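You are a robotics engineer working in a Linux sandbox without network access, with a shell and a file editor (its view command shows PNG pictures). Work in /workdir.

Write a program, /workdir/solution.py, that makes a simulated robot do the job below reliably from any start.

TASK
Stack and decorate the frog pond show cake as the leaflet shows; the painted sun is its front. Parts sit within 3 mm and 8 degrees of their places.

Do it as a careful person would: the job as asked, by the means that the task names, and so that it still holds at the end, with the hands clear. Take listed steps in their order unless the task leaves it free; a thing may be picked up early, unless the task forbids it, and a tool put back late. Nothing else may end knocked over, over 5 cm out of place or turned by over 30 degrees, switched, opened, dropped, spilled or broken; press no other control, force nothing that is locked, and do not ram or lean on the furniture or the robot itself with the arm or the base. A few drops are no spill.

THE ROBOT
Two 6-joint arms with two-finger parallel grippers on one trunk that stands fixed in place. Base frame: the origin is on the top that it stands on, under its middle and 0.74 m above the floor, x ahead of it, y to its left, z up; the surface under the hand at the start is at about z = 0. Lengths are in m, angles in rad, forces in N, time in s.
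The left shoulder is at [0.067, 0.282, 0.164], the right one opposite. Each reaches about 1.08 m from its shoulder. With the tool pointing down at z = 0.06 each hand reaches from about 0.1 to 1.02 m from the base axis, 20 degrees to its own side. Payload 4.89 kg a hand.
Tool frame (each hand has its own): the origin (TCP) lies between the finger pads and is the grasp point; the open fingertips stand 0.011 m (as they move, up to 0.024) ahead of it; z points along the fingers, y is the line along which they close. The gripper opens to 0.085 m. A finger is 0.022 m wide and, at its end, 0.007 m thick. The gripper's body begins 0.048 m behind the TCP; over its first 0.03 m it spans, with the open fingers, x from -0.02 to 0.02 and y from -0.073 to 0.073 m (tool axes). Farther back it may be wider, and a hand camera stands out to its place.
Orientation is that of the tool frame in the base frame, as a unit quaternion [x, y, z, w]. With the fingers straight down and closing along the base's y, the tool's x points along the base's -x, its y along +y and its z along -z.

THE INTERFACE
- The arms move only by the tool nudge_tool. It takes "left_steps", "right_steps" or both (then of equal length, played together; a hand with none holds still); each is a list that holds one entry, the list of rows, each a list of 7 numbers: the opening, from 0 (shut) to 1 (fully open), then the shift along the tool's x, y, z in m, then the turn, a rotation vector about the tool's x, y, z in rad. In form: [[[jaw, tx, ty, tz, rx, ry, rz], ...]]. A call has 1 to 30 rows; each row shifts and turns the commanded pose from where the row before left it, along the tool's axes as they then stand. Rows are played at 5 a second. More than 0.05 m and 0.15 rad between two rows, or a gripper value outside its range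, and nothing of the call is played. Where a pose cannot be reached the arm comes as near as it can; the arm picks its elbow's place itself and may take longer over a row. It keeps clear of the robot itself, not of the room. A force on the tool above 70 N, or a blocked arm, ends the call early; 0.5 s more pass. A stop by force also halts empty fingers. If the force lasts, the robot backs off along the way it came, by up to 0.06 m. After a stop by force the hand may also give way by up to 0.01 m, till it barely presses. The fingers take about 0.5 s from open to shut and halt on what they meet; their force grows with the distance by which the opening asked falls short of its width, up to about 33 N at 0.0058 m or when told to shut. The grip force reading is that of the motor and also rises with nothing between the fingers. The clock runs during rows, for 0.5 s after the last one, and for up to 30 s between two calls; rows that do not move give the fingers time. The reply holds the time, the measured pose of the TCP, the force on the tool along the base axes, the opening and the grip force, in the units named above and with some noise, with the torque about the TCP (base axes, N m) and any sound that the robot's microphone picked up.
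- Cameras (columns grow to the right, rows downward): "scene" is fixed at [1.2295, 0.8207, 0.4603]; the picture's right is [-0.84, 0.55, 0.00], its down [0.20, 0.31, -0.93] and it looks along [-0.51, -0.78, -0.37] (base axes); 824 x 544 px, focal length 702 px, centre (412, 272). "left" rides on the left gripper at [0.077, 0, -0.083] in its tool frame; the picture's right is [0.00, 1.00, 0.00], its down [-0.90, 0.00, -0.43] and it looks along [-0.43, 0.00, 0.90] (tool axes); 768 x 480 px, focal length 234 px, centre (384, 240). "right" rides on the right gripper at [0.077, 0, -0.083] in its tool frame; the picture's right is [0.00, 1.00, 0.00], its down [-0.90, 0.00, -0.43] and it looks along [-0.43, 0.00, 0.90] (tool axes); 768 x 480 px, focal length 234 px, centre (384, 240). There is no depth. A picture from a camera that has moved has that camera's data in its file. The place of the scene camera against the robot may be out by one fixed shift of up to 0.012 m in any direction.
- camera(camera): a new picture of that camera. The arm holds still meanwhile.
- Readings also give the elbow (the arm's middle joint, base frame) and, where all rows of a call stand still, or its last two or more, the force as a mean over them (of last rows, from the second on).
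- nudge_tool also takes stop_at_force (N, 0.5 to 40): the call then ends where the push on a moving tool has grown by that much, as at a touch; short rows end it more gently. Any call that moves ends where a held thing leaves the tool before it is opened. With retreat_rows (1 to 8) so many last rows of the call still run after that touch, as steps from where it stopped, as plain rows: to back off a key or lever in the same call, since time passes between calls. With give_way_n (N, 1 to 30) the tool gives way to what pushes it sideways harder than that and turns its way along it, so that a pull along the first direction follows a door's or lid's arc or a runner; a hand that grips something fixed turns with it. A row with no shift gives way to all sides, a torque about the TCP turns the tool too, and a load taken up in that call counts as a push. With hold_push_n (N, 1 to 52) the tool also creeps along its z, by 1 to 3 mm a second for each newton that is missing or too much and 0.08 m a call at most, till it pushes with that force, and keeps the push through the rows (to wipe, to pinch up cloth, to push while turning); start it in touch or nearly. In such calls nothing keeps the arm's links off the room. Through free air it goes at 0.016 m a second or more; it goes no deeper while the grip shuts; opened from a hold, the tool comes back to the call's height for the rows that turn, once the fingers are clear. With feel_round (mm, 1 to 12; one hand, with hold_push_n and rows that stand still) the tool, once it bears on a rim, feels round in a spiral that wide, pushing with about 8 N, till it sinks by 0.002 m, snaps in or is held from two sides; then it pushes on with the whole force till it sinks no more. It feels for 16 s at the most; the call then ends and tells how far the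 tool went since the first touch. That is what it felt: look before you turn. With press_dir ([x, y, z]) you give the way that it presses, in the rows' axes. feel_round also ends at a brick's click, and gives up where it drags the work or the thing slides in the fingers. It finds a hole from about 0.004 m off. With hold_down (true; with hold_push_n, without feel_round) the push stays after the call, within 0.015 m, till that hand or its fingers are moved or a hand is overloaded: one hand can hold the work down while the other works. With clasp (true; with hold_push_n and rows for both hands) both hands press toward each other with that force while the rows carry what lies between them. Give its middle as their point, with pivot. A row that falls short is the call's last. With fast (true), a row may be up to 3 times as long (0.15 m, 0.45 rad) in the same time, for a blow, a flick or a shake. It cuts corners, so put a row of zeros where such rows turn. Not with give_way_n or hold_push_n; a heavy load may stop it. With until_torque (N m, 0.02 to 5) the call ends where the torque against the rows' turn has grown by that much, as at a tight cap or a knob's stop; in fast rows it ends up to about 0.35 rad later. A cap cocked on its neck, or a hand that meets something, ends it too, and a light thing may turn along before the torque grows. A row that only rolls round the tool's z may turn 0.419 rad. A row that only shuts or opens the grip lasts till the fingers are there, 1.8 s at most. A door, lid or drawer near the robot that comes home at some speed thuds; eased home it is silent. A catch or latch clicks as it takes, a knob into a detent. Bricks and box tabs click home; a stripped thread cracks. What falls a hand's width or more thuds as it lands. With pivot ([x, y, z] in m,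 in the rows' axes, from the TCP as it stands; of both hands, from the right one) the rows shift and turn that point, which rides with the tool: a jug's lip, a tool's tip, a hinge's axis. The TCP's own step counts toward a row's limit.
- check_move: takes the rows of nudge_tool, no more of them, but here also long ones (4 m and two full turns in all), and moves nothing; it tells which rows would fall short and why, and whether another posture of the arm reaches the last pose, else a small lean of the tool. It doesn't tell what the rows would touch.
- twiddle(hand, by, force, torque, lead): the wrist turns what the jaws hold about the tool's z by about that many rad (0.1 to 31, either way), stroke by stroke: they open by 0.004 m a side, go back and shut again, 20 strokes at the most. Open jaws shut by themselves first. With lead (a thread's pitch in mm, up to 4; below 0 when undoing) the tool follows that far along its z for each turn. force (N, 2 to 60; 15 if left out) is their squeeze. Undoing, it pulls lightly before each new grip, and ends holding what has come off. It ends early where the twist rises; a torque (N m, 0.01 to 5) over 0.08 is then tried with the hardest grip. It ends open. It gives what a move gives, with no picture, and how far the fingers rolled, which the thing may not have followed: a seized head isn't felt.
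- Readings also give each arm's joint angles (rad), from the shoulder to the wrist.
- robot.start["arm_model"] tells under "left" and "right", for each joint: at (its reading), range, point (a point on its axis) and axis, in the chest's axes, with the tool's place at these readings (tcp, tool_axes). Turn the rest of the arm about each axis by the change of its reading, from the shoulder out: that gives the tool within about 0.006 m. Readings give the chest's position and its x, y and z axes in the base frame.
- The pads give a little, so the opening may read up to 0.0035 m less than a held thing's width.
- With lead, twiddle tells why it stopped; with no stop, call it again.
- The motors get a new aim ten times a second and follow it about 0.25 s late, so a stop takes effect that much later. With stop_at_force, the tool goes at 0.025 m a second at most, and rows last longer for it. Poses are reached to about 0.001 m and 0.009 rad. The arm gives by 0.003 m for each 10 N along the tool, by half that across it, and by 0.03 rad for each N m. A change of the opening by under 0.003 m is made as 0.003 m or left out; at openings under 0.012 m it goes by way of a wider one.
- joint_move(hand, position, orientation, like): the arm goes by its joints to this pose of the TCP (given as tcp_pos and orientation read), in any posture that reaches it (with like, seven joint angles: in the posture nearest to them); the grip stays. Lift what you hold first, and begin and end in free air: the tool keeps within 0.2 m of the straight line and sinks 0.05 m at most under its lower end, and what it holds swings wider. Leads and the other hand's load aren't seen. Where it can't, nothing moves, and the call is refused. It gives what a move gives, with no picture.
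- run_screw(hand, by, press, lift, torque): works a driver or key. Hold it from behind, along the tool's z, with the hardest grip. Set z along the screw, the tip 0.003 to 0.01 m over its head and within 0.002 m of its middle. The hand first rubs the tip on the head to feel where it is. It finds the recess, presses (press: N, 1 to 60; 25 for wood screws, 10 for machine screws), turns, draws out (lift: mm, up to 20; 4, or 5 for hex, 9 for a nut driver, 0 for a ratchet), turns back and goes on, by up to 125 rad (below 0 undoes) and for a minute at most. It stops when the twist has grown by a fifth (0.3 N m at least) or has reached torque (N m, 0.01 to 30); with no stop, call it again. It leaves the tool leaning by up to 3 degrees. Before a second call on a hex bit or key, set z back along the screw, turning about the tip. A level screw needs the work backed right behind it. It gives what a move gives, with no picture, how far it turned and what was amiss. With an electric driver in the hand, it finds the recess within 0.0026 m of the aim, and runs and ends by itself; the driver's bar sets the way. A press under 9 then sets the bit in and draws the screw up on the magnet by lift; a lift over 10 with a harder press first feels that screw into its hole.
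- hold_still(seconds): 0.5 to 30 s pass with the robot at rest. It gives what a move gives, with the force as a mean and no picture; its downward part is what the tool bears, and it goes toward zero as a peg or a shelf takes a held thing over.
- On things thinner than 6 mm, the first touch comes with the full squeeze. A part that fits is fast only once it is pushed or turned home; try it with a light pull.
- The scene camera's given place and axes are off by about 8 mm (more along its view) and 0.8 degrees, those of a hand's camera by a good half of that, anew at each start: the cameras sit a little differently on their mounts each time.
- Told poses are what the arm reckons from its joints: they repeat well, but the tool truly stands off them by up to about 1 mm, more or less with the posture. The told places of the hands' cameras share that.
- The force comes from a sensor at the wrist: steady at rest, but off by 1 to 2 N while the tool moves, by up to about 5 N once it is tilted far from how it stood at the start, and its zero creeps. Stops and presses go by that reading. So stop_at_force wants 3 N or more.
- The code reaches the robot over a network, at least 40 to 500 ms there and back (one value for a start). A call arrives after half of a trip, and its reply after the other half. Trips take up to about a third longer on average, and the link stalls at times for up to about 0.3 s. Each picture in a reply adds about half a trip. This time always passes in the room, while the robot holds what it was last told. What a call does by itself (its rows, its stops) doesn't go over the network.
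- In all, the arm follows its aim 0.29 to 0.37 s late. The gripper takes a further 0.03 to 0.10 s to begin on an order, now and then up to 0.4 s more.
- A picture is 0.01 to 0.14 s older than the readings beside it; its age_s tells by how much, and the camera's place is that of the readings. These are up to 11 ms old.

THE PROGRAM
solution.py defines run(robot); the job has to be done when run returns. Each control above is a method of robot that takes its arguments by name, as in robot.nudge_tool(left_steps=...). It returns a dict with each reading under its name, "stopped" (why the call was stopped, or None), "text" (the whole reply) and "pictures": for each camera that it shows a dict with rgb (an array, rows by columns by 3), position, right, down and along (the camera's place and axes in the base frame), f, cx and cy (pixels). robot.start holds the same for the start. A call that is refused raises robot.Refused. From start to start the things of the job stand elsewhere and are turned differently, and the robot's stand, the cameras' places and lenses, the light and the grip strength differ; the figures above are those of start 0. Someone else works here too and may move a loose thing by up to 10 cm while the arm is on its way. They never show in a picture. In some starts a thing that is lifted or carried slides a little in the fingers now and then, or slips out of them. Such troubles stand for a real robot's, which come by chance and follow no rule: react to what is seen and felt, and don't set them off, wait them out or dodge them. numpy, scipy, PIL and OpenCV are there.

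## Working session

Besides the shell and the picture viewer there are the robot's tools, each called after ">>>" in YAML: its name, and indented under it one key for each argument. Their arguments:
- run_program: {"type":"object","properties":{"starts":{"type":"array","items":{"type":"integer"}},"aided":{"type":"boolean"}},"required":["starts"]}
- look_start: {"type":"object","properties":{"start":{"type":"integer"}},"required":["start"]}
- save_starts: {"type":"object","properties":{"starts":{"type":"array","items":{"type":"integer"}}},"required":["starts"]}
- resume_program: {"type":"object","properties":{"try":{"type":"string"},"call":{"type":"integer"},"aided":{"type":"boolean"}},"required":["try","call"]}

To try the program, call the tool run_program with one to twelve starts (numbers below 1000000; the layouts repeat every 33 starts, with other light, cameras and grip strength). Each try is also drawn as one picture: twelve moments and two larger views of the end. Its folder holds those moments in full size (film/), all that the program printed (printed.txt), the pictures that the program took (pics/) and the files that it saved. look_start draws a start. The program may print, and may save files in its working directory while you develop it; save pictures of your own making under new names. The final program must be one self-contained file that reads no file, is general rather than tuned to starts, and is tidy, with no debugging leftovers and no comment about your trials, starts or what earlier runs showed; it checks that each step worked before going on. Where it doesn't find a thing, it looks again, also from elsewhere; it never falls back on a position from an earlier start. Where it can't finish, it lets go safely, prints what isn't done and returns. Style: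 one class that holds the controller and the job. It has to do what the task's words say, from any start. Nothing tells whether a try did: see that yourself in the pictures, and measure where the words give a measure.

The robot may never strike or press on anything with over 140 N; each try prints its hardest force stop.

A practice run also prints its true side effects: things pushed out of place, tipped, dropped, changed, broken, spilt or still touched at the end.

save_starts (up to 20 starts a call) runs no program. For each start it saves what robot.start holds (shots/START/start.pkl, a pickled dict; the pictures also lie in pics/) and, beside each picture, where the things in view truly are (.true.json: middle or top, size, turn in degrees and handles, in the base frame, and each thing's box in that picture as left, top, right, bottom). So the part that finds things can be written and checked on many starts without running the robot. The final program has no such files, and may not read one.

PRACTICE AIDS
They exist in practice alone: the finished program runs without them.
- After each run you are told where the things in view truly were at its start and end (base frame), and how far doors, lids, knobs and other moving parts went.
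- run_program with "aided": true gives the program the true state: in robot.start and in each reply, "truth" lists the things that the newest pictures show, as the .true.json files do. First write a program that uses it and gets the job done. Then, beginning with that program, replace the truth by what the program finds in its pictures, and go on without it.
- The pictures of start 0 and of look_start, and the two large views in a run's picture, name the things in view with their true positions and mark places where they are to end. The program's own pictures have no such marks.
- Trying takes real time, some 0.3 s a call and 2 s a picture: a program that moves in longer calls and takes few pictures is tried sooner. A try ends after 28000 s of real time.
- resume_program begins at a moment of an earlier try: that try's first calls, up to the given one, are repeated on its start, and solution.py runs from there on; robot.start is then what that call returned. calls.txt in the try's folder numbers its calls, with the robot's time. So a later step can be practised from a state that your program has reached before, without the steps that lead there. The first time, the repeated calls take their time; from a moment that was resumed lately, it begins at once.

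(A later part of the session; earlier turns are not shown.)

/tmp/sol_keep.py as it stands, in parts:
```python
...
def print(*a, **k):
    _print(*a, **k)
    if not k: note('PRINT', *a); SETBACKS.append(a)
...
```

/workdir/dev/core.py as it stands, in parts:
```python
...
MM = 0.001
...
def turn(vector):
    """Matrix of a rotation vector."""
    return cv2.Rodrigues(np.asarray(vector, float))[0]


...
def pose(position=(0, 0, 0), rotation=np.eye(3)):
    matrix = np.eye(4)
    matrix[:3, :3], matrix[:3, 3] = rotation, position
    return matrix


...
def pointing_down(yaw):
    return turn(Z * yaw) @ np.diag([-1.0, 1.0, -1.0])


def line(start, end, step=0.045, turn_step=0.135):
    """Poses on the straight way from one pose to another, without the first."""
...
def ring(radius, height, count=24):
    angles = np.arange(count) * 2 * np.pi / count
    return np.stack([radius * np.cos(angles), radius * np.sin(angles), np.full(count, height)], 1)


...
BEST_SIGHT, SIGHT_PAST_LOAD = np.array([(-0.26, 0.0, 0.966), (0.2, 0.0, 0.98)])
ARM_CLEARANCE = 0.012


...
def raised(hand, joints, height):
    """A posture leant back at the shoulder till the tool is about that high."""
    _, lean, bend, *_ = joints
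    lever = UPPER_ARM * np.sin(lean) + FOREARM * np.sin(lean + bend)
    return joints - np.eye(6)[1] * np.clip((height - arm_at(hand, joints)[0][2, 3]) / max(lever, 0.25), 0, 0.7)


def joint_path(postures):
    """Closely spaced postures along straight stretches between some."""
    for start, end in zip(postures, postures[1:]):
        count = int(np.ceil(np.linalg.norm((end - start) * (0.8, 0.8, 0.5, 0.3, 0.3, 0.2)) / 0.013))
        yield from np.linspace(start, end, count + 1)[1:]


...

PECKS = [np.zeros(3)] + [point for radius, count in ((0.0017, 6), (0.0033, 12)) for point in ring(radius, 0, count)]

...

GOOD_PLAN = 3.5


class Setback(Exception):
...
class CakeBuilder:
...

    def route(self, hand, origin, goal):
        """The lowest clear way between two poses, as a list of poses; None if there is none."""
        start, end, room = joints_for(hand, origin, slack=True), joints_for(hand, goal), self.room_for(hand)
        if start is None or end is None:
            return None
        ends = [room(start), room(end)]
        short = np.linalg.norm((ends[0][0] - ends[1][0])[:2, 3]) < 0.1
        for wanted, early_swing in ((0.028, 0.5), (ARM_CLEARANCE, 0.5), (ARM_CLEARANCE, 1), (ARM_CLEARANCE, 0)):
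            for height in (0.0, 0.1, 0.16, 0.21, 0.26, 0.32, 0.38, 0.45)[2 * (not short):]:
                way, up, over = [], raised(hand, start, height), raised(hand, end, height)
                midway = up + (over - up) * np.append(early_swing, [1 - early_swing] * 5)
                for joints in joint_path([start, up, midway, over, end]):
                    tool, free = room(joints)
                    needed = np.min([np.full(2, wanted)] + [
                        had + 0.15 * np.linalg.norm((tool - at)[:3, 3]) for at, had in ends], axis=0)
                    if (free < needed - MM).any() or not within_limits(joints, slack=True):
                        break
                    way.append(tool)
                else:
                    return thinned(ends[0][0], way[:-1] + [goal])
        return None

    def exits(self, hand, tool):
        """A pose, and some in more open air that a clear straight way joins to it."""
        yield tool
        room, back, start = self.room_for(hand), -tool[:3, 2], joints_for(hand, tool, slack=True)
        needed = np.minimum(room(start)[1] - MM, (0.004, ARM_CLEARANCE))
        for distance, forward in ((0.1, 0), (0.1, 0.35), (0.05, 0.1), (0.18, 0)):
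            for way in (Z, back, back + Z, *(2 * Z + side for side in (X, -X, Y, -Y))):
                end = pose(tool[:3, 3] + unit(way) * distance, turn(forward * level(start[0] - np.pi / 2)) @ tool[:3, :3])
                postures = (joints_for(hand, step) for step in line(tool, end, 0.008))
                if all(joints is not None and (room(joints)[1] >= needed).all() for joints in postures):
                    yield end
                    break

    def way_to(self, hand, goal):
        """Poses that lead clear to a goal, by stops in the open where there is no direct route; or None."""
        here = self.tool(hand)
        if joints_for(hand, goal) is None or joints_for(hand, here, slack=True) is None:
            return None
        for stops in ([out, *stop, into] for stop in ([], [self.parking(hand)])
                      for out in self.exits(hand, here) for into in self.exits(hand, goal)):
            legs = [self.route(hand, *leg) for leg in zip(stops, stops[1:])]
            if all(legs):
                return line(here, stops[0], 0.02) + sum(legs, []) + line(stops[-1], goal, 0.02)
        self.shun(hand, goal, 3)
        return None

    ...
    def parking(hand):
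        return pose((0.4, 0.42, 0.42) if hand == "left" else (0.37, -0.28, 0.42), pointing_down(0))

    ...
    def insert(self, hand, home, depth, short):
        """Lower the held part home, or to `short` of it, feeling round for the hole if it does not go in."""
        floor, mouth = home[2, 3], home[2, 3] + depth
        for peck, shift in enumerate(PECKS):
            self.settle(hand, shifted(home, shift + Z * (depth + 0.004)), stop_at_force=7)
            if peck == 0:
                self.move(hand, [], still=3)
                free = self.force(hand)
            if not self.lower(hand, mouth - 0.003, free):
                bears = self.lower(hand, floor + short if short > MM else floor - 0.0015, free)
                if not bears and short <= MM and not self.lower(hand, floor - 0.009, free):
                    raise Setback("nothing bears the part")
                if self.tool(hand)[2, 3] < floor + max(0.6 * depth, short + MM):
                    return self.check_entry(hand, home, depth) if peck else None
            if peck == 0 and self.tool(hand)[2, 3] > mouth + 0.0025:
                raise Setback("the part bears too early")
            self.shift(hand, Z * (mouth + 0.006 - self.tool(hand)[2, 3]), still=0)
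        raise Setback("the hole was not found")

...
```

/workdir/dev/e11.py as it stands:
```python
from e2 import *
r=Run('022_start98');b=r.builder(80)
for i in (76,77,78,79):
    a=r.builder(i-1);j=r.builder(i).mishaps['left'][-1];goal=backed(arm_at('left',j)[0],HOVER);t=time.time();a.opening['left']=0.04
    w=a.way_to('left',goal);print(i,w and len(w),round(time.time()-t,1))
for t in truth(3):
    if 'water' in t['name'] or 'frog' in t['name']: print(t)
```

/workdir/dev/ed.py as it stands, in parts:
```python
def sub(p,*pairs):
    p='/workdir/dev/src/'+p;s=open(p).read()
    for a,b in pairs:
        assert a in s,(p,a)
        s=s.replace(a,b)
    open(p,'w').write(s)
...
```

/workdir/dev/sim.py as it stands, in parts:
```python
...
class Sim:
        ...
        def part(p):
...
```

```bash
cd /workdir/dev; python - <<'E'
from ed import *
sub('60_motion.py',('''        for wanted, early_swing in ((0.028, 0.5), (ARM_CLEARANCE, 0.5), (ARM_CLEARANCE, 1), (ARM_CLEARANCE, 0)):
            for height in (0.0, 0.1, 0.16, 0.21, 0.26, 0.32, 0.38, 0.45)[2 * (not short):]:
                way, up, over = [], raised(hand, start, height), raised(hand, end, height)
                midway = up + (over - up) * np.append(early_swing, [1 - early_swing] * 5)
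                for joints in joint_path([start, up, midway, over, end]):
''','''        for wanted in margins:
            for height in (0.0, 0.1, 0.16, 0.21, 0.26, 0.32, 0.38, 0.45)[2 * (not short):]:
                way = []
                for joints in joint_path([start, raised(hand, start, height), raised(hand, end, height), end]):
'''),
('''    def route(self, hand, origin, goal):
        """The lowest clear way between two poses, as a list of poses; None if there is none."""''',
'''    def route(self, hand, origin, goal, margins):
        """The lowest way between two poses that keeps one of some margins, as a list of poses; or None."""'''),
('np.min([np.full(2, wanted)] + [','np.min([wanted] + ['),
('''        for stops in ([out, *stop, into] for stop in ([], [self.parking(hand)])
                      for out in self.exits(hand, here) for into in self.exits(hand, goal)):
            legs = [self.route(hand, *leg) for leg in zip(stops, stops[1:])]
            if all(legs):
                return line(here, stops[0], 0.02) + sum(legs, []) + line(stops[-1], goal, 0.02)
''','''        for margins, by in product(([WIDE, NARROW], [TIGHT]), ([], [self.parking(hand)])):
            for stops in ([out, *by, into] for out in self.exits(hand, here) for into in self.exits(hand, goal)):
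                legs = [self.route(hand, *leg, margins) for leg in zip(stops, stops[1:])]
                if all(legs):
                    return line(here, stops[0], 0.02) + sum(legs, []) + line(stops[-1], goal, 0.02)
'''),
('(0.004, ARM_CLEARANCE)','(0.004, NARROW[1])'),
('GOOD_PLAN = 3.5\n','GOOD_PLAN = 3.5\nWIDE, NARROW, TIGHT = (0.028, 0.028), (0.012, 0.012), (0.012, 0.005)  # margins round the hand and the arm\n'))
sub('20_robot.py',('ARM_CLEARANCE = 0.012\n',''))
sub('30_models.py',('''PECKS = [np.zeros(3)] + [point for radius, count in ((0.0017, 6), (0.0033, 12)) for point in ring(radius, 0, count)]''',
'''# Where to feel for a hole; farthest along x, the way in which the fingers do not centre a part.
PECKS = np.vstack([np.zeros(3), ring(0.0017, 0, 6), ring(0.0033, 0, 12), np.outer((5, -5, 6.7, -6.7), X * MM)])'''))
sub('80_job.py',('''        for peck, shift in enumerate(PECKS):''','''        for peck, shift in enumerate(PECKS @ turn(Z * np.arctan2(home[0, 1], home[1, 1]))):'''))
E
grep -n ARM_CLEAR src/*.py; sh mk.sh m4.py; sed -i 's/ARM_CLEARANCE/0.012/' e2.py; python e11.py | head -4; python -c "
from core import *
home=pose(rotation=pointing_down(0.5)@turn(Y*0.4));P=PECKS @ turn(Z * np.arctan2(home[0, 1], home[1, 1]));print(P[-1]@home[:3,1],P[-1])"
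```

```text
76 11 7.8
77 23 5.7
78 21 4.3
79 32 7.9
-8.840770337019608e-20 [-0.0058798  -0.00321215  0.        ]
```

>>> run_program:
  starts: [101,131,71,72,74,75,76,77]

```text
start 101: the program ran to its end; ended at 1115 s after 506 calls; force stops 0; side effects: none; picture: runs/025_start101/film.png
truly, at the start (base frame, m): show cake base middle [0.778, 0.042, 0.041], turned 93.0 degrees; middle cake tier middle [0.733, -0.343, 0.047], turned 95.0 degrees; small cake tier middle [0.899, -0.262, 0.023], turned 149.0 degrees; cake candle middle [0.876, -0.187, 0.043], turned 90.0 degrees; cake candle middle [0.876, -0.133, 0.043], turned 90.0 degrees; cake candle middle [0.822, -0.187, 0.043], turned 90.0 degrees; cake candle middle [0.822, -0.133, 0.043], turned 90.0 degrees; cake pillar middle [0.62, -0.164, 0.034], turned -163.0 degrees; cake pillar middle [0.57, -0.179, 0.034], turned 147.0 degrees; cake pillar middle [0.622, -0.123, 0.034], turned 163.0 degrees; cake pillar middle [0.636, 0.224, 0.034], turned 177.0 degrees; sugar lily pad middle [0.701, 0.166, 0.014], turned -114.0 degrees; sugar lily pad middle [0.987, 0.345, 0.014], turned -35.0 degrees; sugar lily pad middle [0.972, 0.419, 0.014], turned -90.0 degrees; sugar water lily middle [0.95, -0.031, 0.018], turned 160.0 degrees; sugar water lily middle [0.716, 0.471, 0.018], turned 154.0 degrees
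truly, at the end (base frame, m): show cake base middle [0.778, 0.042, 0.041], turned 93.0 degrees; middle cake tier middle [0.778, 0.042, 0.171], turned -177.0 degrees; small cake tier middle [0.779, 0.042, 0.209], turned 153.0 degrees; cake candle middle [0.819, 0.045, 0.204], turned 48.0 degrees; cake candle middle [0.781, 0.002, 0.204], turned 123.0 degrees; cake candle middle [0.776, 0.082, 0.204], turned 124.0 degrees; cake candle middle [0.739, 0.039, 0.204], turned 48.0 degrees; cake pillar middle [0.748, 0.068, 0.098], turned -160.0 degrees; cake pillar middle [0.751, 0.013, 0.098], turned 150.0 degrees; cake pillar middle [0.807, 0.016, 0.098], turned 165.0 degrees; cake pillar middle [0.804, 0.071, 0.098], turned -180.0 degrees; sugar lily pad middle [0.775, 0.119, 0.078], turned -44.0 degrees; sugar lily pad middle [0.85, 0.07, 0.078], turned -32.0 degrees; sugar lily pad middle [0.826, -0.018, 0.078], turned -147.0 degrees; sugar water lily middle [0.82, 0.106, 0.082], turned -148.0 degrees; sugar water lily middle [0.782, -0.035, 0.082], turned 127.0 degrees

start 131: the program ran to its end; ended at 1131 s after 431 calls; force stops 0; side effects: none; picture: runs/025_start131/film.png
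truly, at the start (base frame, m): show cake base middle [0.587, 0.038, 0.041], turned 7.0 degrees; middle cake tier middle [0.55, -0.412, 0.047], turned 143.0 degrees; small cake tier middle [0.745, -0.375, 0.023], turned 133.0 degrees; cake candle middle [0.636, -0.233, 0.043], turned 75.0 degrees; cake candle middle [0.65, -0.181, 0.043], turned 75.0 degrees; cake candle middle [0.584, -0.22, 0.043], turned 75.0 degrees; cake candle middle [0.598, -0.167, 0.043], turned 75.0 degrees; cake pillar middle [0.775, -0.246, 0.034], turned 154.0 degrees; cake pillar middle [0.76, -0.01, 0.034], turned -173.0 degrees; cake pillar middle [0.637, -0.307, 0.034], turned -1.0 degrees; cake pillar middle [0.756, -0.139, 0.034], turned -116.0 degrees; sugar lily pad middle [0.569, 0.472, 0.014], turned -53.0 degrees; sugar lily pad middle [0.762, 0.079, 0.014], turned 54.0 degrees; sugar lily pad middle [0.782, 0.207, 0.014], turned 33.0 degrees; sugar water lily middle [0.699, 0.455, 0.018], turned 111.0 degrees; sugar water lily middle [0.41, 0.033, 0.018], turned 114.0 degrees
truly, at the end (base frame, m): show cake base middle [0.587, 0.038, 0.041], turned 7.0 degrees; middle cake tier middle [0.588, 0.039, 0.171], turned 8.0 degrees; small cake tier middle [0.588, 0.039, 0.209], turned 127.0 degrees; cake candle middle [0.636, -0.233, 0.043], turned 75.0 degrees; cake candle middle [0.65, -0.181, 0.043], turned 75.0 degrees; cake candle middle [0.584, -0.22, 0.043], turned 75.0 degrees; cake candle middle [0.598, -0.167, 0.043], turned 75.0 degrees; cake pillar middle [0.563, 0.007, 0.098], turned 161.0 degrees; cake pillar middle [0.555, 0.062, 0.098], turned -166.0 degrees; cake pillar middle [0.619, 0.014, 0.098], turned -10.0 degrees; cake pillar middle [0.611, 0.07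, 0.098], turned -128.0 degrees; sugar lily pad middle [0.664, 0.047, 0.078], turned -120.0 degrees; sugar lily pad middle [0.53, -0.015, 0.078], turned 44.0 degrees; sugar lily pad middle [0.62, -0.032, 0.078], turned 93.0 degrees; sugar water lily middle [0.654, 0.001, 0.082], turned 23.0 degrees; sugar water lily middle [0.572, -0.037, 0.082], turned 61.0 degrees
setback: the part bears too early
setback: the part bears too early
setback: the left hand has no clear way
setback: the left hand has no clear way
setback: the left hand has no clear way
setback: the left hand has no clear way
setback: the left hand has no clear way
setback: the left hand has no clear way
setback: the left hand has no clear way
setback: the left hand has no clear way
setback: the left hand has no clear way
setback: the left hand has no clear way
^^^^^^^^^^^^^^^^^^^^^^^^^^^^^^^^^^^^^^^^^^^^^^^^^^
  File "solution.py", line 2261, in f
    if s.b.reading['time'] > 2100 or len(SETBACKS) > 11: raise RuntimeError('practice cap')
                                                         ^^^^^^^^^^^^^^^^^^^^^^^^^^^^^^^^^^
RuntimeError: practice cap

start 71: the program ran to its end; ended at 1145 s after 522 calls; force stops 0; side effects: none; picture: runs/025_start71/film.png
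truly, at the start (base frame, m): show cake base middle [0.785, 0.055, 0.041], turned 90.0 degrees; middle cake tier middle [0.723, -0.366, 0.047], turned -128.0 degrees; small cake tier middle [0.934, -0.274, 0.023], turned -82.0 degrees; cake candle middle [0.842, -0.172, 0.043], turned 90.0 degrees; cake candle middle [0.842, -0.118, 0.043], turned 90.0 degrees; cake candle middle [0.788, -0.172, 0.043], turned 90.0 degrees; cake candle middle [0.788, -0.118, 0.043], turned 90.0 degrees; cake pillar middle [0.931, -0.207, 0.034], turned 101.0 degrees; cake pillar middle [0.953, -0.037, 0.034], turned 14.0 degrees; cake pillar middle [0.595, 0.054, 0.034], turned -42.0 degrees; cake pillar middle [0.519, -0.14, 0.034], turned 84.0 degrees; sugar lily pad middle [0.812, 0.475, 0.014], turned -13.0 degrees; sugar lily pad middle [0.622, 0.151, 0.014], turned 47.0 degrees; sugar lily pad middle [0.607, 0.437, 0.014], turned -176.0 degrees; sugar water lily middle [0.639, 0.279, 0.018], turned 165.0 degrees; sugar water lily middle [0.981, 0.196, 0.018], turned -45.0 degrees
truly, at the end (base frame, m): show cake base middle [0.785, 0.055, 0.041], turned 90.0 degrees; middle cake tier middle [0.785, 0.056, 0.171], turned 0.0 degrees; small cake tier middle [0.786, 0.056, 0.209], turned -82.0 degrees; cake candle middle [0.825, 0.056, 0.204], turned 45.0 degrees; cake candle middle [0.745, 0.056, 0.204], turned 60.0 degrees; cake candle middle [0.785, 0.096, 0.204], turned 0.0 degrees; cake candle middle [0.785, 0.015, 0.204], turned 120.0 degrees; cake pillar middle [0.813, 0.027, 0.098], turned 100.0 degrees; cake pillar middle [0.813, 0.083, 0.098], turned 13.0 degrees; cake pillar middle [0.757, 0.083, 0.098], turned -43.0 degrees; cake pillar middle [0.757, 0.027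, 0.098], turned 84.0 degrees; sugar lily pad middle [0.831, -0.007, 0.078], turned -134.0 degrees; sugar lily pad middle [0.858, 0.079, 0.078], turned 48.0 degrees; sugar lily pad middle [0.785, 0.132, 0.078], turned 154.0 degrees; sugar water lily middle [0.785, -0.022, 0.082], turned 150.0 degrees; sugar water lily middle [0.83, 0.117, 0.082], turned -103.0 degrees

start 72: the program ran to its end; ended at 1024 s after 491 calls; force stops 0; side effects: none; picture: runs/025_start72/film.png
truly, at the start (base frame, m): show cake base middle [0.781, 0.056, 0.041], turned 93.0 degrees; middle cake tier middle [0.603, -0.342, 0.047], turned 91.0 degrees; small cake tier middle [0.81, -0.3, 0.023], turned 93.0 degrees; cake candle middle [0.826, -0.187, 0.043], turned 90.0 degrees; cake candle middle [0.826, -0.133, 0.043], turned 90.0 degrees; cake candle middle [0.772, -0.187, 0.043], turned 90.0 degrees; cake candle middle [0.772, -0.133, 0.043], turned 90.0 degrees; cake pillar middle [0.927, -0.204, 0.034], turned -131.0 degrees; cake pillar middle [0.939, -0.095, 0.034], turned 90.0 degrees; cake pillar middle [0.742, -0.251, 0.034], turned -86.0 degrees; cake pillar middle [0.554, 0.039, 0.034], turned 160.0 degrees; sugar lily pad middle [0.855, 0.434, 0.014], turned -173.0 degrees; sugar lily pad middle [0.947, 0.245, 0.014], turned -39.0 degrees; sugar lily pad middle [0.708, 0.462, 0.014], turned 147.0 degrees; sugar water lily middle [0.597, 0.29, 0.018], turned -82.0 degrees; sugar water lily middle [0.899, 0.491, 0.018], turned 64.0 degrees
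truly, at the end (base frame, m): show cake base middle [0.781, 0.056, 0.041], turned 93.0 degrees; middle cake tier middle [0.782, 0.054, 0.171], turned -177.0 degrees; small cake tier middle [0.781, 0.054, 0.209], turned 92.0 degrees; cake candle middle [0.78, 0.094, 0.204], turned 96.0 degrees; cake candle middle [0.741, 0.053, 0.204], turned 49.0 degrees; cake candle middle [0.821, 0.056, 0.204], turned 48.0 degrees; cake candle middle [0.784, 0.014, 0.204], turned 123.0 degrees; cake pillar middle [0.811, 0.029, 0.098], turned -128.0 degrees; cake pillar middle [0.808, 0.085, 0.098], turned 92.0 degrees; cake pillar middle [0.754, 0.026, 0.098], turned -84.0 degrees; cake pillar middle [0.752, 0.082, 0.098], turned 146.0 degrees; sugar lily pad middle [0.777, 0.132, 0.078], turned 160.0 degrees; sugar lily pad middle [0.853, 0.084, 0.078], turned -21.0 degrees; sugar lily pad middle [0.83, -0.004, 0.078], turned 30.0 degrees; sugar water lily middle [0.786, -0.021, 0.082], turned -95.0 degrees; sugar water lily middle [0.856, 0.036, 0.082], turned 63.0 degrees

start 74: the program ran to its end; ended at 1088 s after 501 calls; force stops 0; side effects: none; picture: runs/025_start74/film.png
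truly, at the start (base frame, m): show cake base middle [0.825, 0.012, 0.041], turned 179.0 degrees; middle cake tier middle [0.684, -0.412, 0.047], turned 48.0 degrees; small cake tier middle [0.95, -0.385, 0.023], turned -13.0 degrees; cake candle middle [0.836, -0.25, 0.043], turned 87.0 degrees; cake candle middle [0.839, -0.196, 0.043], turned 87.0 degrees; cake candle middle [0.782, -0.247, 0.043], turned 87.0 degrees; cake candle middle [0.785, -0.193, 0.043], turned 87.0 degrees; cake pillar middle [0.97, -0.225, 0.034], turned 126.0 degrees; cake pillar middle [0.63, -0.033, 0.034], turned -178.0 degrees; cake pillar middle [0.812, -0.311, 0.034], turned 151.0 degrees; cake pillar middle [0.953, -0.148, 0.034], turned -155.0 degrees; sugar lily pad middle [0.682, 0.376, 0.014], turned 80.0 degrees; sugar lily pad middle [0.857, 0.449, 0.014], turned 56.0 degrees; sugar lily pad middle [0.568, 0.333, 0.014], turned 39.0 degrees; sugar water lily middle [0.863, 0.393, 0.018], turned 137.0 degrees; sugar water lily middle [0.714, 0.456, 0.018], turned 176.0 degrees
truly, at the end (base frame, m): show cake base middle [0.826, 0.012, 0.041], turned 179.0 degrees; middle cake tier middle [0.826, 0.013, 0.171], turned 89.0 degrees; small cake tier middle [0.826, 0.014, 0.209], turned 32.0 degrees; cake candle middle [0.866, 0.013, 0.204], turned 100.0 degrees; cake candle middle [0.785, 0.014, 0.204], turned 42.0 degrees; cake candle middle [0.826, 0.054, 0.204], turned 41.0 degrees; cake pillar middle [0.853, -0.016, 0.098], turned 124.0 degrees; cake pillar middle [0.798, 0.041, 0.098], turned 165.0 degrees; cake pillar middle [0.797, -0.015, 0.098], turned 150.0 degrees; cake pillar middle [0.854, 0.04, 0.098], turned -157.0 degrees; sugar lily pad middle [0.749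, 0.014, 0.078], turned 78.0 degrees; sugar lily pad middle [0.889, 0.057, 0.078], turned -107.0 degrees; sugar lily pad middle [0.803, 0.086, 0.078], turned 68.0 degrees; sugar water lily middle [0.764, 0.058, 0.082], turned 121.0 degrees; sugar water lily middle [0.902, 0.011, 0.082], turned 98.0 degrees; sugar water lily middle [0.851, 0.085, 0.082], turned 73.0 degrees
setback: the lily pad is not where it was

start 75: the program ran to its end; ended at 1405 s after 718 calls; force stops 0; side effects: none; picture: runs/025_start75/film.png
truly, at the start (base frame, m): show cake base middle [0.781, 0.042, 0.041], turned 86.0 degrees; middle cake tier middle [0.757, -0.349, 0.047], turned 79.0 degrees; small cake tier middle [0.619, -0.278, 0.023], turned -4.0 degrees; cake candle middle [0.911, -0.192, 0.043], turned 92.0 degrees; cake candle middle [0.909, -0.138, 0.043], turned 92.0 degrees; cake candle middle [0.857, -0.194, 0.043], turned 92.0 degrees; cake candle middle [0.855, -0.14, 0.043], turned 92.0 degrees; cake pillar middle [0.863, -0.306, 0.034], turned -96.0 degrees; cake pillar middle [0.91, -0.327, 0.034], turned 140.0 degrees; cake pillar middle [0.683, -0.13, 0.034], turned 86.0 degrees; cake pillar middle [0.983, -0.059, 0.034], turned -119.0 degrees; sugar lily pad middle [0.628, 0.232, 0.014], turned 166.0 degrees; sugar lily pad middle [0.89, 0.451, 0.014], turned 14.0 degrees; sugar lily pad middle [0.969, 0.152, 0.014], turned -40.0 degrees; sugar water lily middle [0.666, 0.146, 0.009], turned 122.0 degrees; sugar water lily middle [0.928, 0.301, 0.025], turned 123.0 degrees
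truly, at the end (base frame, m): show cake base middle [0.781, 0.041, 0.041], turned 86.0 degrees; middle cake tier middle [0.781, 0.041, 0.171], turned 177.0 degrees; small cake tier middle [0.782, 0.04, 0.209], turned 114.0 degrees; cake candle middle [0.783, 0.08, 0.204], turned 135.0 degrees; cake candle middle [0.741, 0.043, 0.204], turned 44.0 degrees; cake candle middle [0.821, 0.038, 0.204], turned 105.0 degrees; cake candle middle [0.779, 0.001, 0.204], turned 134.0 degrees; cake pillar middle [0.751, 0.015, 0.098], turned -97.0 degrees; cake pillar middle [0.808, 0.012, 0.098], turned 137.0 degrees; cake pillar middle [0.754, 0.071, 0.098], turned 83.0 degrees; cake pillar middle [0.811, 0.067, 0.098], turned -123.0 degrees; sugar lily pad middle [0.786, 0.118, 0.078], turned 150.0 degrees; sugar lily pad middle [0.821, -0.024, 0.078], turned -132.0 degrees; sugar lily pad middle [0.855, 0.061, 0.078], turned -29.0 degrees; sugar water lily middle [0.83, 0.101, 0.082], turned 102.0 degrees; sugar water lily middle [0.776, -0.036, 0.082], turned 44.0 degrees
setback: the lily pad is not where it was

start 76: the program ran to its end; ended at 1216 s after 543 calls; force stops 0; side effects: none; picture: runs/025_start76/film.png
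truly, at the start (base frame, m): show cake base middle [0.775, 0.032, 0.041], turned 92.0 degrees; middle cake tier middle [0.618, -0.456, 0.047], turned 45.0 degrees; small cake tier middle [0.986, -0.235, 0.023], turned 163.0 degrees; cake candle middle [0.876, -0.237, 0.043], turned 90.0 degrees; cake candle middle [0.876, -0.183, 0.043], turned 90.0 degrees; cake candle middle [0.822, -0.237, 0.043], turned 90.0 degrees; cake candle middle [0.822, -0.183, 0.043], turned 90.0 degrees; cake pillar middle [0.636, -0.143, 0.034], turned 146.0 degrees; cake pillar middle [0.648, -0.214, 0.034], turned 48.0 degrees; cake pillar middle [0.944, -0.136, 0.034], turned -162.0 degrees; cake pillar middle [0.55, -0.289, 0.034], turned 52.0 degrees; sugar lily pad middle [0.888, 0.452, 0.014], turned -148.0 degrees; sugar lily pad middle [0.945, 0.287, 0.009], turned 66.0 degrees; sugar lily pad middle [0.953, 0.431, 0.014], turned -173.0 degrees; sugar water lily middle [0.612, 0.041, 0.018], turned -169.0 degrees; sugar water lily middle [0.637, 0.28, 0.018], turned 67.0 degrees
truly, at the end (base frame, m): show cake base middle [0.775, 0.032, 0.041], turned 92.0 degrees; middle cake tier middle [0.773, 0.032, 0.171], turned 92.0 degrees; small cake tier middle [0.773, 0.032, 0.209], turned 166.0 degrees; cake candle middle [0.813, 0.033, 0.204], turned 47.0 degrees; cake candle middle [0.775, -0.008, 0.204], turned 122.0 degrees; cake candle middle [0.771, 0.072, 0.204], turned 152.0 degrees; cake candle middle [0.733, 0.031, 0.204], turned 62.0 degrees; cake pillar middle [0.803, 0.005, 0.098], turned 150.0 degrees; cake pillar middle [0.745, 0.059, 0.098], turned 50.0 degrees; cake pillar middle [0.801, 0.061, 0.098], turned -161.0 degrees; cake pillar middle [0.747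, 0.003, 0.098], turned 53.0 degrees; sugar lily pad middle [0.823, -0.029, 0.078], turned 109.0 degrees; sugar lily pad middle [0.772, 0.109, 0.078], turned -41.0 degrees; sugar lily pad middle [0.847, 0.058, 0.078], turned 175.0 degrees; sugar water lily middle [0.778, -0.045, 0.082], turned -167.0 degrees; sugar water lily middle [0.848, 0.01, 0.082], turned 107.0 degrees
setback: what the hand closed on is not as wide as a middle tier

start 77: the program ran to its end; ended at 1355 s after 551 calls; force stops 0; side effects: none; picture: runs/025_start77/film.png
truly, at the start (base frame, m): show cake base middle [0.778, 0.057, 0.041], turned 16.0 degrees; middle cake tier middle [0.717, -0.356, 0.047], turned -80.0 degrees; small cake tier middle [0.914, -0.235, 0.023], turned 62.0 degrees; cake candle middle [0.815, -0.189, 0.043], turned 89.0 degrees; cake candle middle [0.816, -0.135, 0.043], turned 89.0 degrees; cake candle middle [0.761, -0.188, 0.043], turned 89.0 degrees; cake candle middle [0.762, -0.134, 0.043], turned 89.0 degrees; cake pillar middle [0.598, 0.093, 0.034], turned 54.0 degrees; cake pillar middle [0.818, -0.261, 0.034], turned -10.0 degrees; cake pillar middle [0.895, -0.164, 0.034], turned 157.0 degrees; cake pillar middle [0.559, -0.207, 0.034], turned 94.0 degrees; sugar lily pad middle [0.589, 0.262, 0.014], turned 82.0 degrees; sugar lily pad middle [0.522, 0.379, 0.014], turned 13.0 degrees; sugar lily pad middle [0.584, 0.148, 0.014], turned 41.0 degrees; sugar water lily middle [0.678, 0.463, 0.018], turned -17.0 degrees; sugar water lily middle [0.79, 0.471, 0.018], turned -33.0 degrees
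truly, at the end (base frame, m): show cake base middle [0.779, 0.057, 0.041], turned 16.0 degrees; middle cake tier middle [0.779, 0.056, 0.171], turned 16.0 degrees; small cake tier middle [0.779, 0.056, 0.209], turned 111.0 degrees; cake candle middle [0.818, 0.067, 0.204], turned 75.0 degrees; cake candle middle [0.79, 0.017, 0.204], turned 151.0 degrees; cake candle middle [0.769, 0.095, 0.204], turned 31.0 degrees; cake candle middle [0.74, 0.045, 0.204], turned 91.0 degrees; cake pillar middle [0.798, 0.091, 0.098], turned 55.0 degrees; cake pillar middle [0.759, 0.022, 0.098], turned -9.0 degrees; cake pillar middle [0.813, 0.037, 0.098], turned 158.0 degrees; cake pillar middle [0.744, 0.076, 0.098], turned 109.0 degrees; sugar lily pad middle [0.821, -0.008, 0.078], turned 97.0 degrees; sugar lily pad middle [0.853, 0.077, 0.078], turned -17.0 degrees; sugar lily pad middle [0.731, -0.004, 0.078], turned 42.0 degrees; sugar water lily middle [0.775, -0.021, 0.082], turned 1.0 degrees; sugar water lily middle [0.85, 0.03, 0.082], turned -75.0 degrees
setback: the water lily is not where it was
setback: the small tier is not where it was
setback: the small tier is not where it was
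```

```bash
cd /workdir/dev; ls; ls ../runs | tail -20; wc -l src/*.py; cat sh2.sh; cat mk.sh; cat m4.py
```

```text
a1.py
a10.py
a2.py
a3.py
a4.py
a5.py
a6.py
a7.py
a8.py
a9.py
b1.py
b2.py
b3.py
b4.py
b5.py
b6.py
b7.py
b8.py
b9.py
ba.py
c1.py
c10.py
c2.py
c3.py
c4.py
c5.py
c6.py
c7.py
c8.py
c9.py
calL0.npy
core.py
core_old.py
d1.py
d10.py
d2.py
d3.py
d4.py
d5.py
d6.py
d7.py
d8.py
d9.py
dry.py
dryall.sh
e1.py
e10.py
e11.py
e12.py
e2.py
e3.py
e4.py
e5.py
e6.py
e7.py
e8.py
e9.py
ed.py
fixed.pkl
hooks.py
kin.py
lg.py
m1.py
m2.py
m3.py
m30.py
m31.py
m4.py
m5.py
m6.py
m7.py
meas.py
mk.sh
mkcore.sh
mkview.py
mkw.py
mkworlds.py
o1.txt
o2.txt
o_a.txt
o_b.txt
opt.py
opt2.py
sh.sh
sh2.sh
sim.py
sl.py
src
src_011
stuck19_lily.pkl
stuck1_lily.pkl
stuck20_small.pkl
stuck24_lily.pkl
stuck27_lily.pkl
stuck27_pilla.pkl
stuck27_small.pkl
stuck29_lily.pkl
stuck7_lily.pkl
sum.sh
t0.py
t1.py
t10.py
t11.py
t12.py
t2.py
t3.py
t4.py
t5.py
t6.py
t7.py
t8.py
t9.py
tints.pkl
vu.py
w1.pkl
w10.pkl
w11.pkl
w12.pkl
w13.pkl
w16.pkl
w17.pkl
w18.pkl
w19.pkl
w2.pkl
w20.pkl
w21.pkl
w22.pkl
w23.pkl
w24.pkl
w25.pkl
w26.pkl
w27.pkl
w28.pkl
w29.pkl
w3.pkl
w30.pkl
w31.pkl
w32.pkl
w4.pkl
w5.pkl
w6.pkl
w7.pkl
w8.pkl
w9.pkl
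wl.py
xlib.py
019_start65
019_start66
020_start62
021_start62
022_start68
022_start69
022_start70
022_start88
022_start95
022_start98
023_start98
024_start98
025_start101
025_start131
025_start71
025_start72
025_start74
025_start75
025_start76
025_start77
    23 src/00_head.py
   157 src/10_geom.py
   158 src/20_robot.py
   257 src/30_models.py
   278 src/40_vision.py
   201 src/50_parts.py
   276 src/60_motion.py
   200 src/70_survey.py
   125 src/75_watch.py
   565 src/80_job.py
  2240 total
# notes from a given line pattern on, compact
sed -n "/$2/,\$p" $1 | sed 's/  call [0-9]* STOP stopped in row [0-9]* (.* hand): the force on the tool changed.*/T/' | grep -v "^ *File\|^  *[\^~]\|Traceback\|^    [a-z*]\|^$\|During\|run_path\|refit True" | uniq -c | sed "s/^ *1 //" | cut -c1-140 | awk '/T$/{printf "%s;", $1=="T"?"T":$1"T"; next}{print}' | head -${3:-70}
cd /workdir/dev; cat src/*.py > core.py; cat core.py hooks.py $1 > ../solution.py; python -c "import py_compile;py_compile.compile('../solution.py',doraise=True)"
def main(b):
    b.build()
```

```bash
cd /workdir/dev; cat src/00_head.py src/10_geom.py src/20_robot.py
```

```text
"""Stacks and decorates the frog pond show cake.

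Each hand camera is first calibrated on the holes in the cake. Parts are found by fitting
drawn models to colour mattes, and every move is checked against a model of the table.
A part's frame has its origin at the tip of its peg and its z axis pointing up the part.
"""
from functools import lru_cache
from itertools import product
from types import SimpleNamespace as Record

import cv2
import numpy as np
from scipy import ndimage
from scipy.optimize import least_squares
from scipy.spatial.transform import Rotation

MM = 0.001
X, Y, Z = np.eye(3)
HANDS = {"left": 1, "right": -1}
OTHER = {"left": "right", "right": "left"}
OPEN = 0.085


# ---------------------------------------------------------------- geometry

def unit(v):
    return v / np.linalg.norm(v)


def turn(vector):
    """Matrix of a rotation vector."""
    return cv2.Rodrigues(np.asarray(vector, float))[0]


def turn_of(matrix):
    """Rotation vector of a matrix."""
    return Rotation.from_matrix(matrix).as_rotvec()


def angle_between(u, v):
    return np.arctan2(np.linalg.norm(np.cross(u, v)), u @ v)


def swing(u, v):
    """The least rotation that takes direction u to direction v."""
    axis = np.cross(u, v)
    if np.linalg.norm(axis) < 1e-9:
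        axis = np.cross(u, X if abs(u[0]) < 0.9 else Y)
    return turn(unit(axis) * angle_between(u, v))


def pose(position=(0, 0, 0), rotation=np.eye(3)):
    matrix = np.eye(4)
    matrix[:3, :3], matrix[:3, 3] = rotation, position
    return matrix


def inverse(frame):
    return pose(-frame[:3, :3].T @ frame[:3, 3], frame[:3, :3].T)


def carry(frame, points):
    """Points given in a frame, in the frame's parent."""
    return np.asarray(points) @ frame[:3, :3].T + frame[:3, 3]


def shifted(frame, shift):
    return pose(frame[:3, 3] + shift, frame[:3, :3])


def backed(frame, distance):
    """A tool pose drawn back along its own axis."""
    return shifted(frame, -distance * frame[:3, 2])


def heading(frame):
    return np.arctan2(frame[1, 0], frame[0, 0])


def level(angle):
    """The level direction at this angle from x."""
    return np.array([np.cos(angle), np.sin(angle), 0.0])


def pointing_down(yaw):
    return turn(Z * yaw) @ np.diag([-1.0, 1.0, -1.0])


def line(start, end, step=0.045, turn_step=0.135):
    """Poses on the straight way from one pose to another, without the first."""
    spin = turn_of(start[:3, :3].T @ end[:3, :3])
    way = end[:3, 3] - start[:3, 3]
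    count = int(np.ceil(max(np.linalg.norm(way) / step, np.linalg.norm(spin) / turn_step) - 1e-6))
    return [pose(start[:3, 3] + way * t, start[:3, :3] @ turn(spin * t))
            for t in np.arange(1, count + 1) / count]


def ring(radius, height, count=24):
    angles = np.arange(count) * 2 * np.pi / count
    return np.stack([radius * np.cos(angles), radius * np.sin(angles), np.full(count, height)], 1)


def solid(frame, half, colours=()):
    """A box (three half sizes) or an upright cylinder (radius, half height) about a frame."""
    return Record(frame=frame, half=np.array(half, float), colours=colours, reach=np.linalg.norm(half))


def distance_to(body, points):
    """Signed distance of points from a solid."""
    local = (points - body.frame[:3, 3]) @ body.frame[:3, :3]
    if len(body.half) == 2:
        local = np.stack([np.hypot(local[..., 0], local[..., 1]), local[..., 2]], -1)
    out = np.abs(local) - body.half
    return np.linalg.norm(np.maximum(out, 0), axis=-1) + np.minimum(out.max(-1), 0)


def entry(body, origin, rays, margin):
    """How far along rays they enter a solid that is grown by a margin; infinite where they miss."""
    start = (origin - body.frame[:3, 3]) @ body.frame[:3, :3]
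    local = rays @ body.frame[:3, :3] + 1e-12
    half = body.half + margin
    flat = slice(2, 3) if len(half) == 2 else slice(0, 3)
    middle, depth = -start[flat] / local[:, flat], half[flat.start - 3:] / np.abs(local[:, flat])
    near, far = (middle - depth).max(1), (middle + depth).min(1)
    if len(half) == 2:
        square = (local[:, :2] ** 2).sum(1)
        middle = -local[:, :2] @ start[:2] / square
        depth = np.sqrt(np.maximum(middle ** 2 - (start[:2] @ start[:2] - half[0] ** 2) / square, 0))
        near, far = np.maximum(near, middle - depth), np.minimum(far, middle + depth)
    return np.where((0 < near) & (near < far), near, np.inf)


def packed(bodies):
    """Solids as arrays, to be measured against all at once."""
    frames = np.array([inverse(body.frame) for body in bodies])
    return Record(rotation=frames[:, :3, :3], shift=frames[:, :3, 3:],
                  middle=np.array([body.frame[:3, 3] for body in bodies]),
                  reach=np.array([body.reach for body in bodies]),
                  round=np.array([[len(body.half) == 2] for body in bodies]),
                  half=np.array([np.insert(body.half, 1, 9) if len(body.half) == 2 else body.half for body in bodies]))


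def distances(solids, chosen, points):
    """Signed distances of some packed solids from points in columns, the same for all or some for each."""
    local = np.abs(solids.rotation[chosen] @ points + solids.shift[chosen])
    local[:, 0] = np.sqrt(local[:, 0] ** 2 + solids.round[chosen] * local[:, 1] ** 2)
    out = local - solids.half[chosen, :, None]
    return np.sqrt((np.maximum(out, 0) ** 2).sum(1)) + np.minimum(out.max(1), 0)


def bunched(balls):
    """Balls (x, y, z, radius) in such an order that each dozen lies close together."""
    if len(balls) <= 12:
        return np.resize(balls, (12, 4))
    order = np.argsort(balls[:, np.ptp(balls[:, :3], axis=0).argmax()], kind="stable")
    return np.vstack([bunched(half) for half in np.split(balls[order], [12 * max(len(balls) // 24, 1)])])


def clearances(balls, solids, cap):
    """Distances of bunched balls from those packed solids that are nearer than a cap, and the cap."""
    bunches = np.ascontiguousarray(balls.reshape(-1, 12, 4).transpose(0, 2, 1))
    points, radii = bunches[:, :3], bunches[:, 3]
    middles = points.mean(2)
    reach = (np.sqrt(((points - middles[..., None]) ** 2).sum(1)) + radii).max(1) + cap
    apart = solids.middle - np.minimum(np.maximum(solids.middle, middles.min(0)), middles.max(0))
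    near = np.flatnonzero(np.sqrt((apart ** 2).sum(1)) < solids.reach + reach.max())
    body, bunch = np.nonzero(distances(solids, near, middles.T) < reach)
    least = np.full(len(near) + 1, cap)
    np.minimum.at(least, body, (distances(solids, near[body], points[bunch]) - radii[bunch]).min(1))
    return least


def balls_at(frame, balls):
    return np.column_stack([carry(frame, balls[:, :3]), balls[:, 3]])


def chain(start, end, radius, count):
    return np.column_stack([np.linspace(start, end, count), np.full(count, radius)])


# ---------------------------------------------------------------- the arms' shape

SHOULDER = np.array([0.06, 0.42, 0.164])
UPPER_ARM, FOREARM, WRIST_SIDE, WRIST_LINK, TOOL_LENGTH = 0.425, 0.392, 0.134, 0.1, 0.242
CAMERA_IN_TOOL = np.array([0.077, 0.0, -0.083])
BEST_SIGHT, SIGHT_PAST_LOAD = np.array([(-0.26, 0.0, 0.966), (0.2, 0.0, 0.98)])


def joints_for(hand, tool, slack=False):
    """Elbow-up posture for a tool pose, or None.

    It is given as the arm's bearing, the upper arm's lean, the elbow's bend,
    the wrist's pitch, its turn to the side and its roll.
    """
    side, along = HANDS[hand], tool[:3, 2]
    wrist = tool[:3, 3] - TOOL_LENGTH * along - SHOULDER * (1, side, 1)
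    radius = np.hypot(wrist[0], wrist[1])
    if radius < (0.15 if slack else 0.25):
        return None
    bearing = np.arctan2(wrist[1], wrist[0]) + side * np.arcsin(WRIST_SIDE / radius)
    ahead, across = level(bearing), level(bearing + np.pi / 2)
    sideways = np.arcsin(min(max(along @ across, -1), 1))
    pitch = np.arctan2(-along @ ahead, -along[2])
    link = ahead * np.cos(pitch) - Z * np.sin(pitch)
    out, up = (wrist - WRIST_LINK * link) @ ahead, (wrist - WRIST_LINK * link)[2]
    cosine = (out ** 2 + up ** 2 - UPPER_ARM ** 2 - FOREARM ** 2) / (2 * UPPER_ARM * FOREARM)
    if not slack and not -0.9 < cosine < 0.95:
        return None
    bend = np.arccos(min(max(cosine, -1), 1))
    lean = np.arctan2(out, up) - np.arctan2(FOREARM * np.sin(bend), UPPER_ARM + FOREARM * cosine)
    roll = np.arctan2(tool[:3, 1] @ link, -tool[:3, 0] @ link)
    joints = np.array([bearing, lean, bend, pitch, sideways, roll])
    return joints if slack or within_limits(joints) else None


def within_limits(joints, slack=False):
    _, lean, bend, pitch, sideways, roll = joints
    more = 0.04 * slack
    return abs(roll) < 2.85 + more and abs(sideways) < 1.2 + more and -0.3 - more < lean + bend - pitch < 3.9 + more


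def strain(hand, joints):
    """A cost for postures that are stretched, leaning, twisted or far over on the other arm's side."""
    bearing, _, bend, pitch, sideways, roll = joints
    over = max(-HANDS[hand] * bearing - 0.65, 0)
    if over > 0.15:
        return np.inf
    return 0.3 * (pitch ** 2 + sideways ** 2) + 0.02 * roll ** 2 + 2 * max(0.7 - bend, 0) ** 2 + 10 * over


def arm_shape():
    """Balls that fill an arm, each as weights on the arm's points and directions, and its radius."""
    shoulder, elbow, cuff, inward, link, along, ahead, up = np.eye(8)
    knuckle = cuff + WRIST_SIDE * inward
    wrist = knuckle + WRIST_LINK * link
    low, high, collar = shoulder + 0.138 * inward, elbow + 0.138 * inward, 0.18 * (elbow - shoulder)
    rim = np.column_stack([0.055 * inward + ring(0.038, 0, 12)[:, :2] @ (ahead, up), np.full(12, 0.027)])
    return np.vstack([
        rim + np.append(low, 0), chain(low, low + collar, 0.054, 4),
        chain(low + collar, high - collar, 0.047, 15),
        chain(high - collar, high, 0.06, 4), rim + np.append(high, 0),
        chain(elbow + 0.157 * inward, elbow + 0.027 * inward, 0.06, 5),
        chain(elbow + 0.007 * inward, cuff + 0.007 * inward, 0.042, 14),
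        chain(cuff - 0.013 * inward, knuckle, 0.047, 6),
        chain(knuckle - 0.015 * link, wrist, 0.043, 5),
        chain(wrist - 0.02 * along, wrist + 0.115 * along, 0.043, 7)])


ARM_SHAPE = arm_shape()


def arm_at(hand, joints):
    """The tool's pose in a posture, and balls that fill the arm; a stretched elbow's place is less sure."""
    bearing, lean, bend, pitch, sideways, roll = joints
    side = HANDS[hand]
    ahead, across = level(bearing), level(bearing + np.pi / 2)
    shoulder = SHOULDER * (1, side, 1)
    elbow = shoulder + UPPER_ARM * (ahead * np.sin(lean) + Z * np.cos(lean))
    cuff = elbow + FOREARM * (ahead * np.sin(lean + bend) + Z * np.cos(lean + bend))
    link, down = ahead * np.cos(pitch) - Z * np.sin(pitch), -Z * np.cos(pitch) - ahead * np.sin(pitch)
    along = down * np.cos(sideways) + across * np.sin(sideways)
    beside = across * np.cos(sideways) - down * np.sin(sideways)
    axes = np.array([beside * np.sin(roll) - link * np.cos(roll), beside * np.cos(roll) + link * np.sin(roll), along])
    tool = pose(cuff - side * WRIST_SIDE * across + WRIST_LINK * link + TOOL_LENGTH * along, axes.T)
    points = ARM_SHAPE[:, :8] @ np.array([shoulder, elbow, cuff, -side * across, link, along, ahead, Z])
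    return tool, np.column_stack([points, ARM_SHAPE[:, 8] + ARM_SHAPE[:, 1] * 0.003 / min(max(bend, 0.2), 1)])


def arm_solids(hand, joints):
    """Coarse solids round an arm and its gripper."""
    tool, balls = arm_at(hand, joints)
    return [solid(pose(ball[:3]), (ball[3], ball[3]), ALL_COLOURS) for ball in balls[::3]] + [
        solid(tool @ pose((0.018, 0, -0.05)), (0.078, 0.075, 0.075), ALL_COLOURS)]


def raised(hand, joints, height):
    """A posture leant back at the shoulder till the tool is about that high."""
    _, lean, bend, *_ = joints
    lever = UPPER_ARM * np.sin(lean) + FOREARM * np.sin(lean + bend)
    return joints - np.eye(6)[1] * np.clip((height - arm_at(hand, joints)[0][2, 3]) / max(lever, 0.25), 0, 0.7)


def joint_path(postures):
    """Closely spaced postures along straight stretches between some."""
    for start, end in zip(postures, postures[1:]):
        count = int(np.ceil(np.linalg.norm((end - start) * (0.8, 0.8, 0.5, 0.3, 0.3, 0.2)) / 0.013))
        yield from np.linspace(start, end, count + 1)[1:]


def thinned(start, poses):
    """Those of closely spaced poses that make full rows."""
    kept = [start]
    for this, following in zip(poses, poses[1:]):
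        if len(line(kept[-1], following)) > 1:
            kept.append(this)
    return kept[1:] + poses[-1:]


def tip_reach(gap):
    """How far the fingertips stand ahead of the TCP at an opening."""
    return np.sqrt(0.0575 ** 2 - (gap / 2 - 0.0057) ** 2) - 0.033


def gripper_blocks(gap):
    """The gripper as sheared blocks: x range, front and rear (y, y, z), point spacing, margin."""
    inner, tip = gap / 2 / MM, tip_reach(gap) / MM
    crank = np.array([62, -np.interp(gap, (0, 0.035, OPEN), (64, 73, 88))])
    fingers = [
        ((-11, 11), (inner, inner + 7.5, tip), (inner, inner + 7.5, tip - 37), 5, 0),
        ((-9, 9), (inner + 7.5, inner + 12, tip - 6), (inner + 7.5, inner + 13, tip - 37), 6, 0),
        ((-14, 14), (inner, inner + 14, tip - 37), (inner, inner + 32, tip - 46), 7, 1),
        ((-17, 17), (inner, inner + 32, tip - 46), (7, crank[0] + 6, crank[1]), 10, 1)]
    blocks = fingers + [(x, (-a[0], -a[1], a[2]), (-b[0], -b[1], b[2]), step, margin)
                        for x, a, b, step, margin in fingers]
    return blocks + [
        ((-20, 20), (-24, 24, -48), (-44, 44, -90), 14, 1),
        ((-30, 30), (-30, 30, -100), (-30, 30, -125), 20, 4),
        ((-57, -33), (-19, 19, -83), (-19, 19, -125), 14, 3),
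        ((62, 94), (-14, 14, -84), (-14, 14, -116), 16, 3)]


def block_points(block, dense):
    """Points over a gripper block's skin, or only its corners."""
    x, front, rear, step, _ = block
    sizes = x[1] - x[0], max(abs(front[1] - front[0]), abs(rear[1] - rear[0])), front[2] - rear[2]
    counts = [2 + int(size / step - 0.01) if dense else 2 for size in sizes]
    share = np.indices(counts).reshape(3, -1).T / (np.array(counts) - 1)
    u, v, w = share[np.any(share % 1 == 0, axis=1)].T
    near, far, depth = np.outer(front, 1 - w) + np.outer(rear, w)
    return np.column_stack([x[0] + u * (x[1] - x[0]), near + v * (far - near), depth]) * MM


@lru_cache(maxsize=None)
def gripper_balls(gap_mm):
    parts = [(block_points(block, True), block[4] * MM) for block in gripper_blocks(gap_mm * MM)]
    return np.vstack([bunched(np.column_stack([points, np.full(len(points), margin)])) for points, margin in parts])
```

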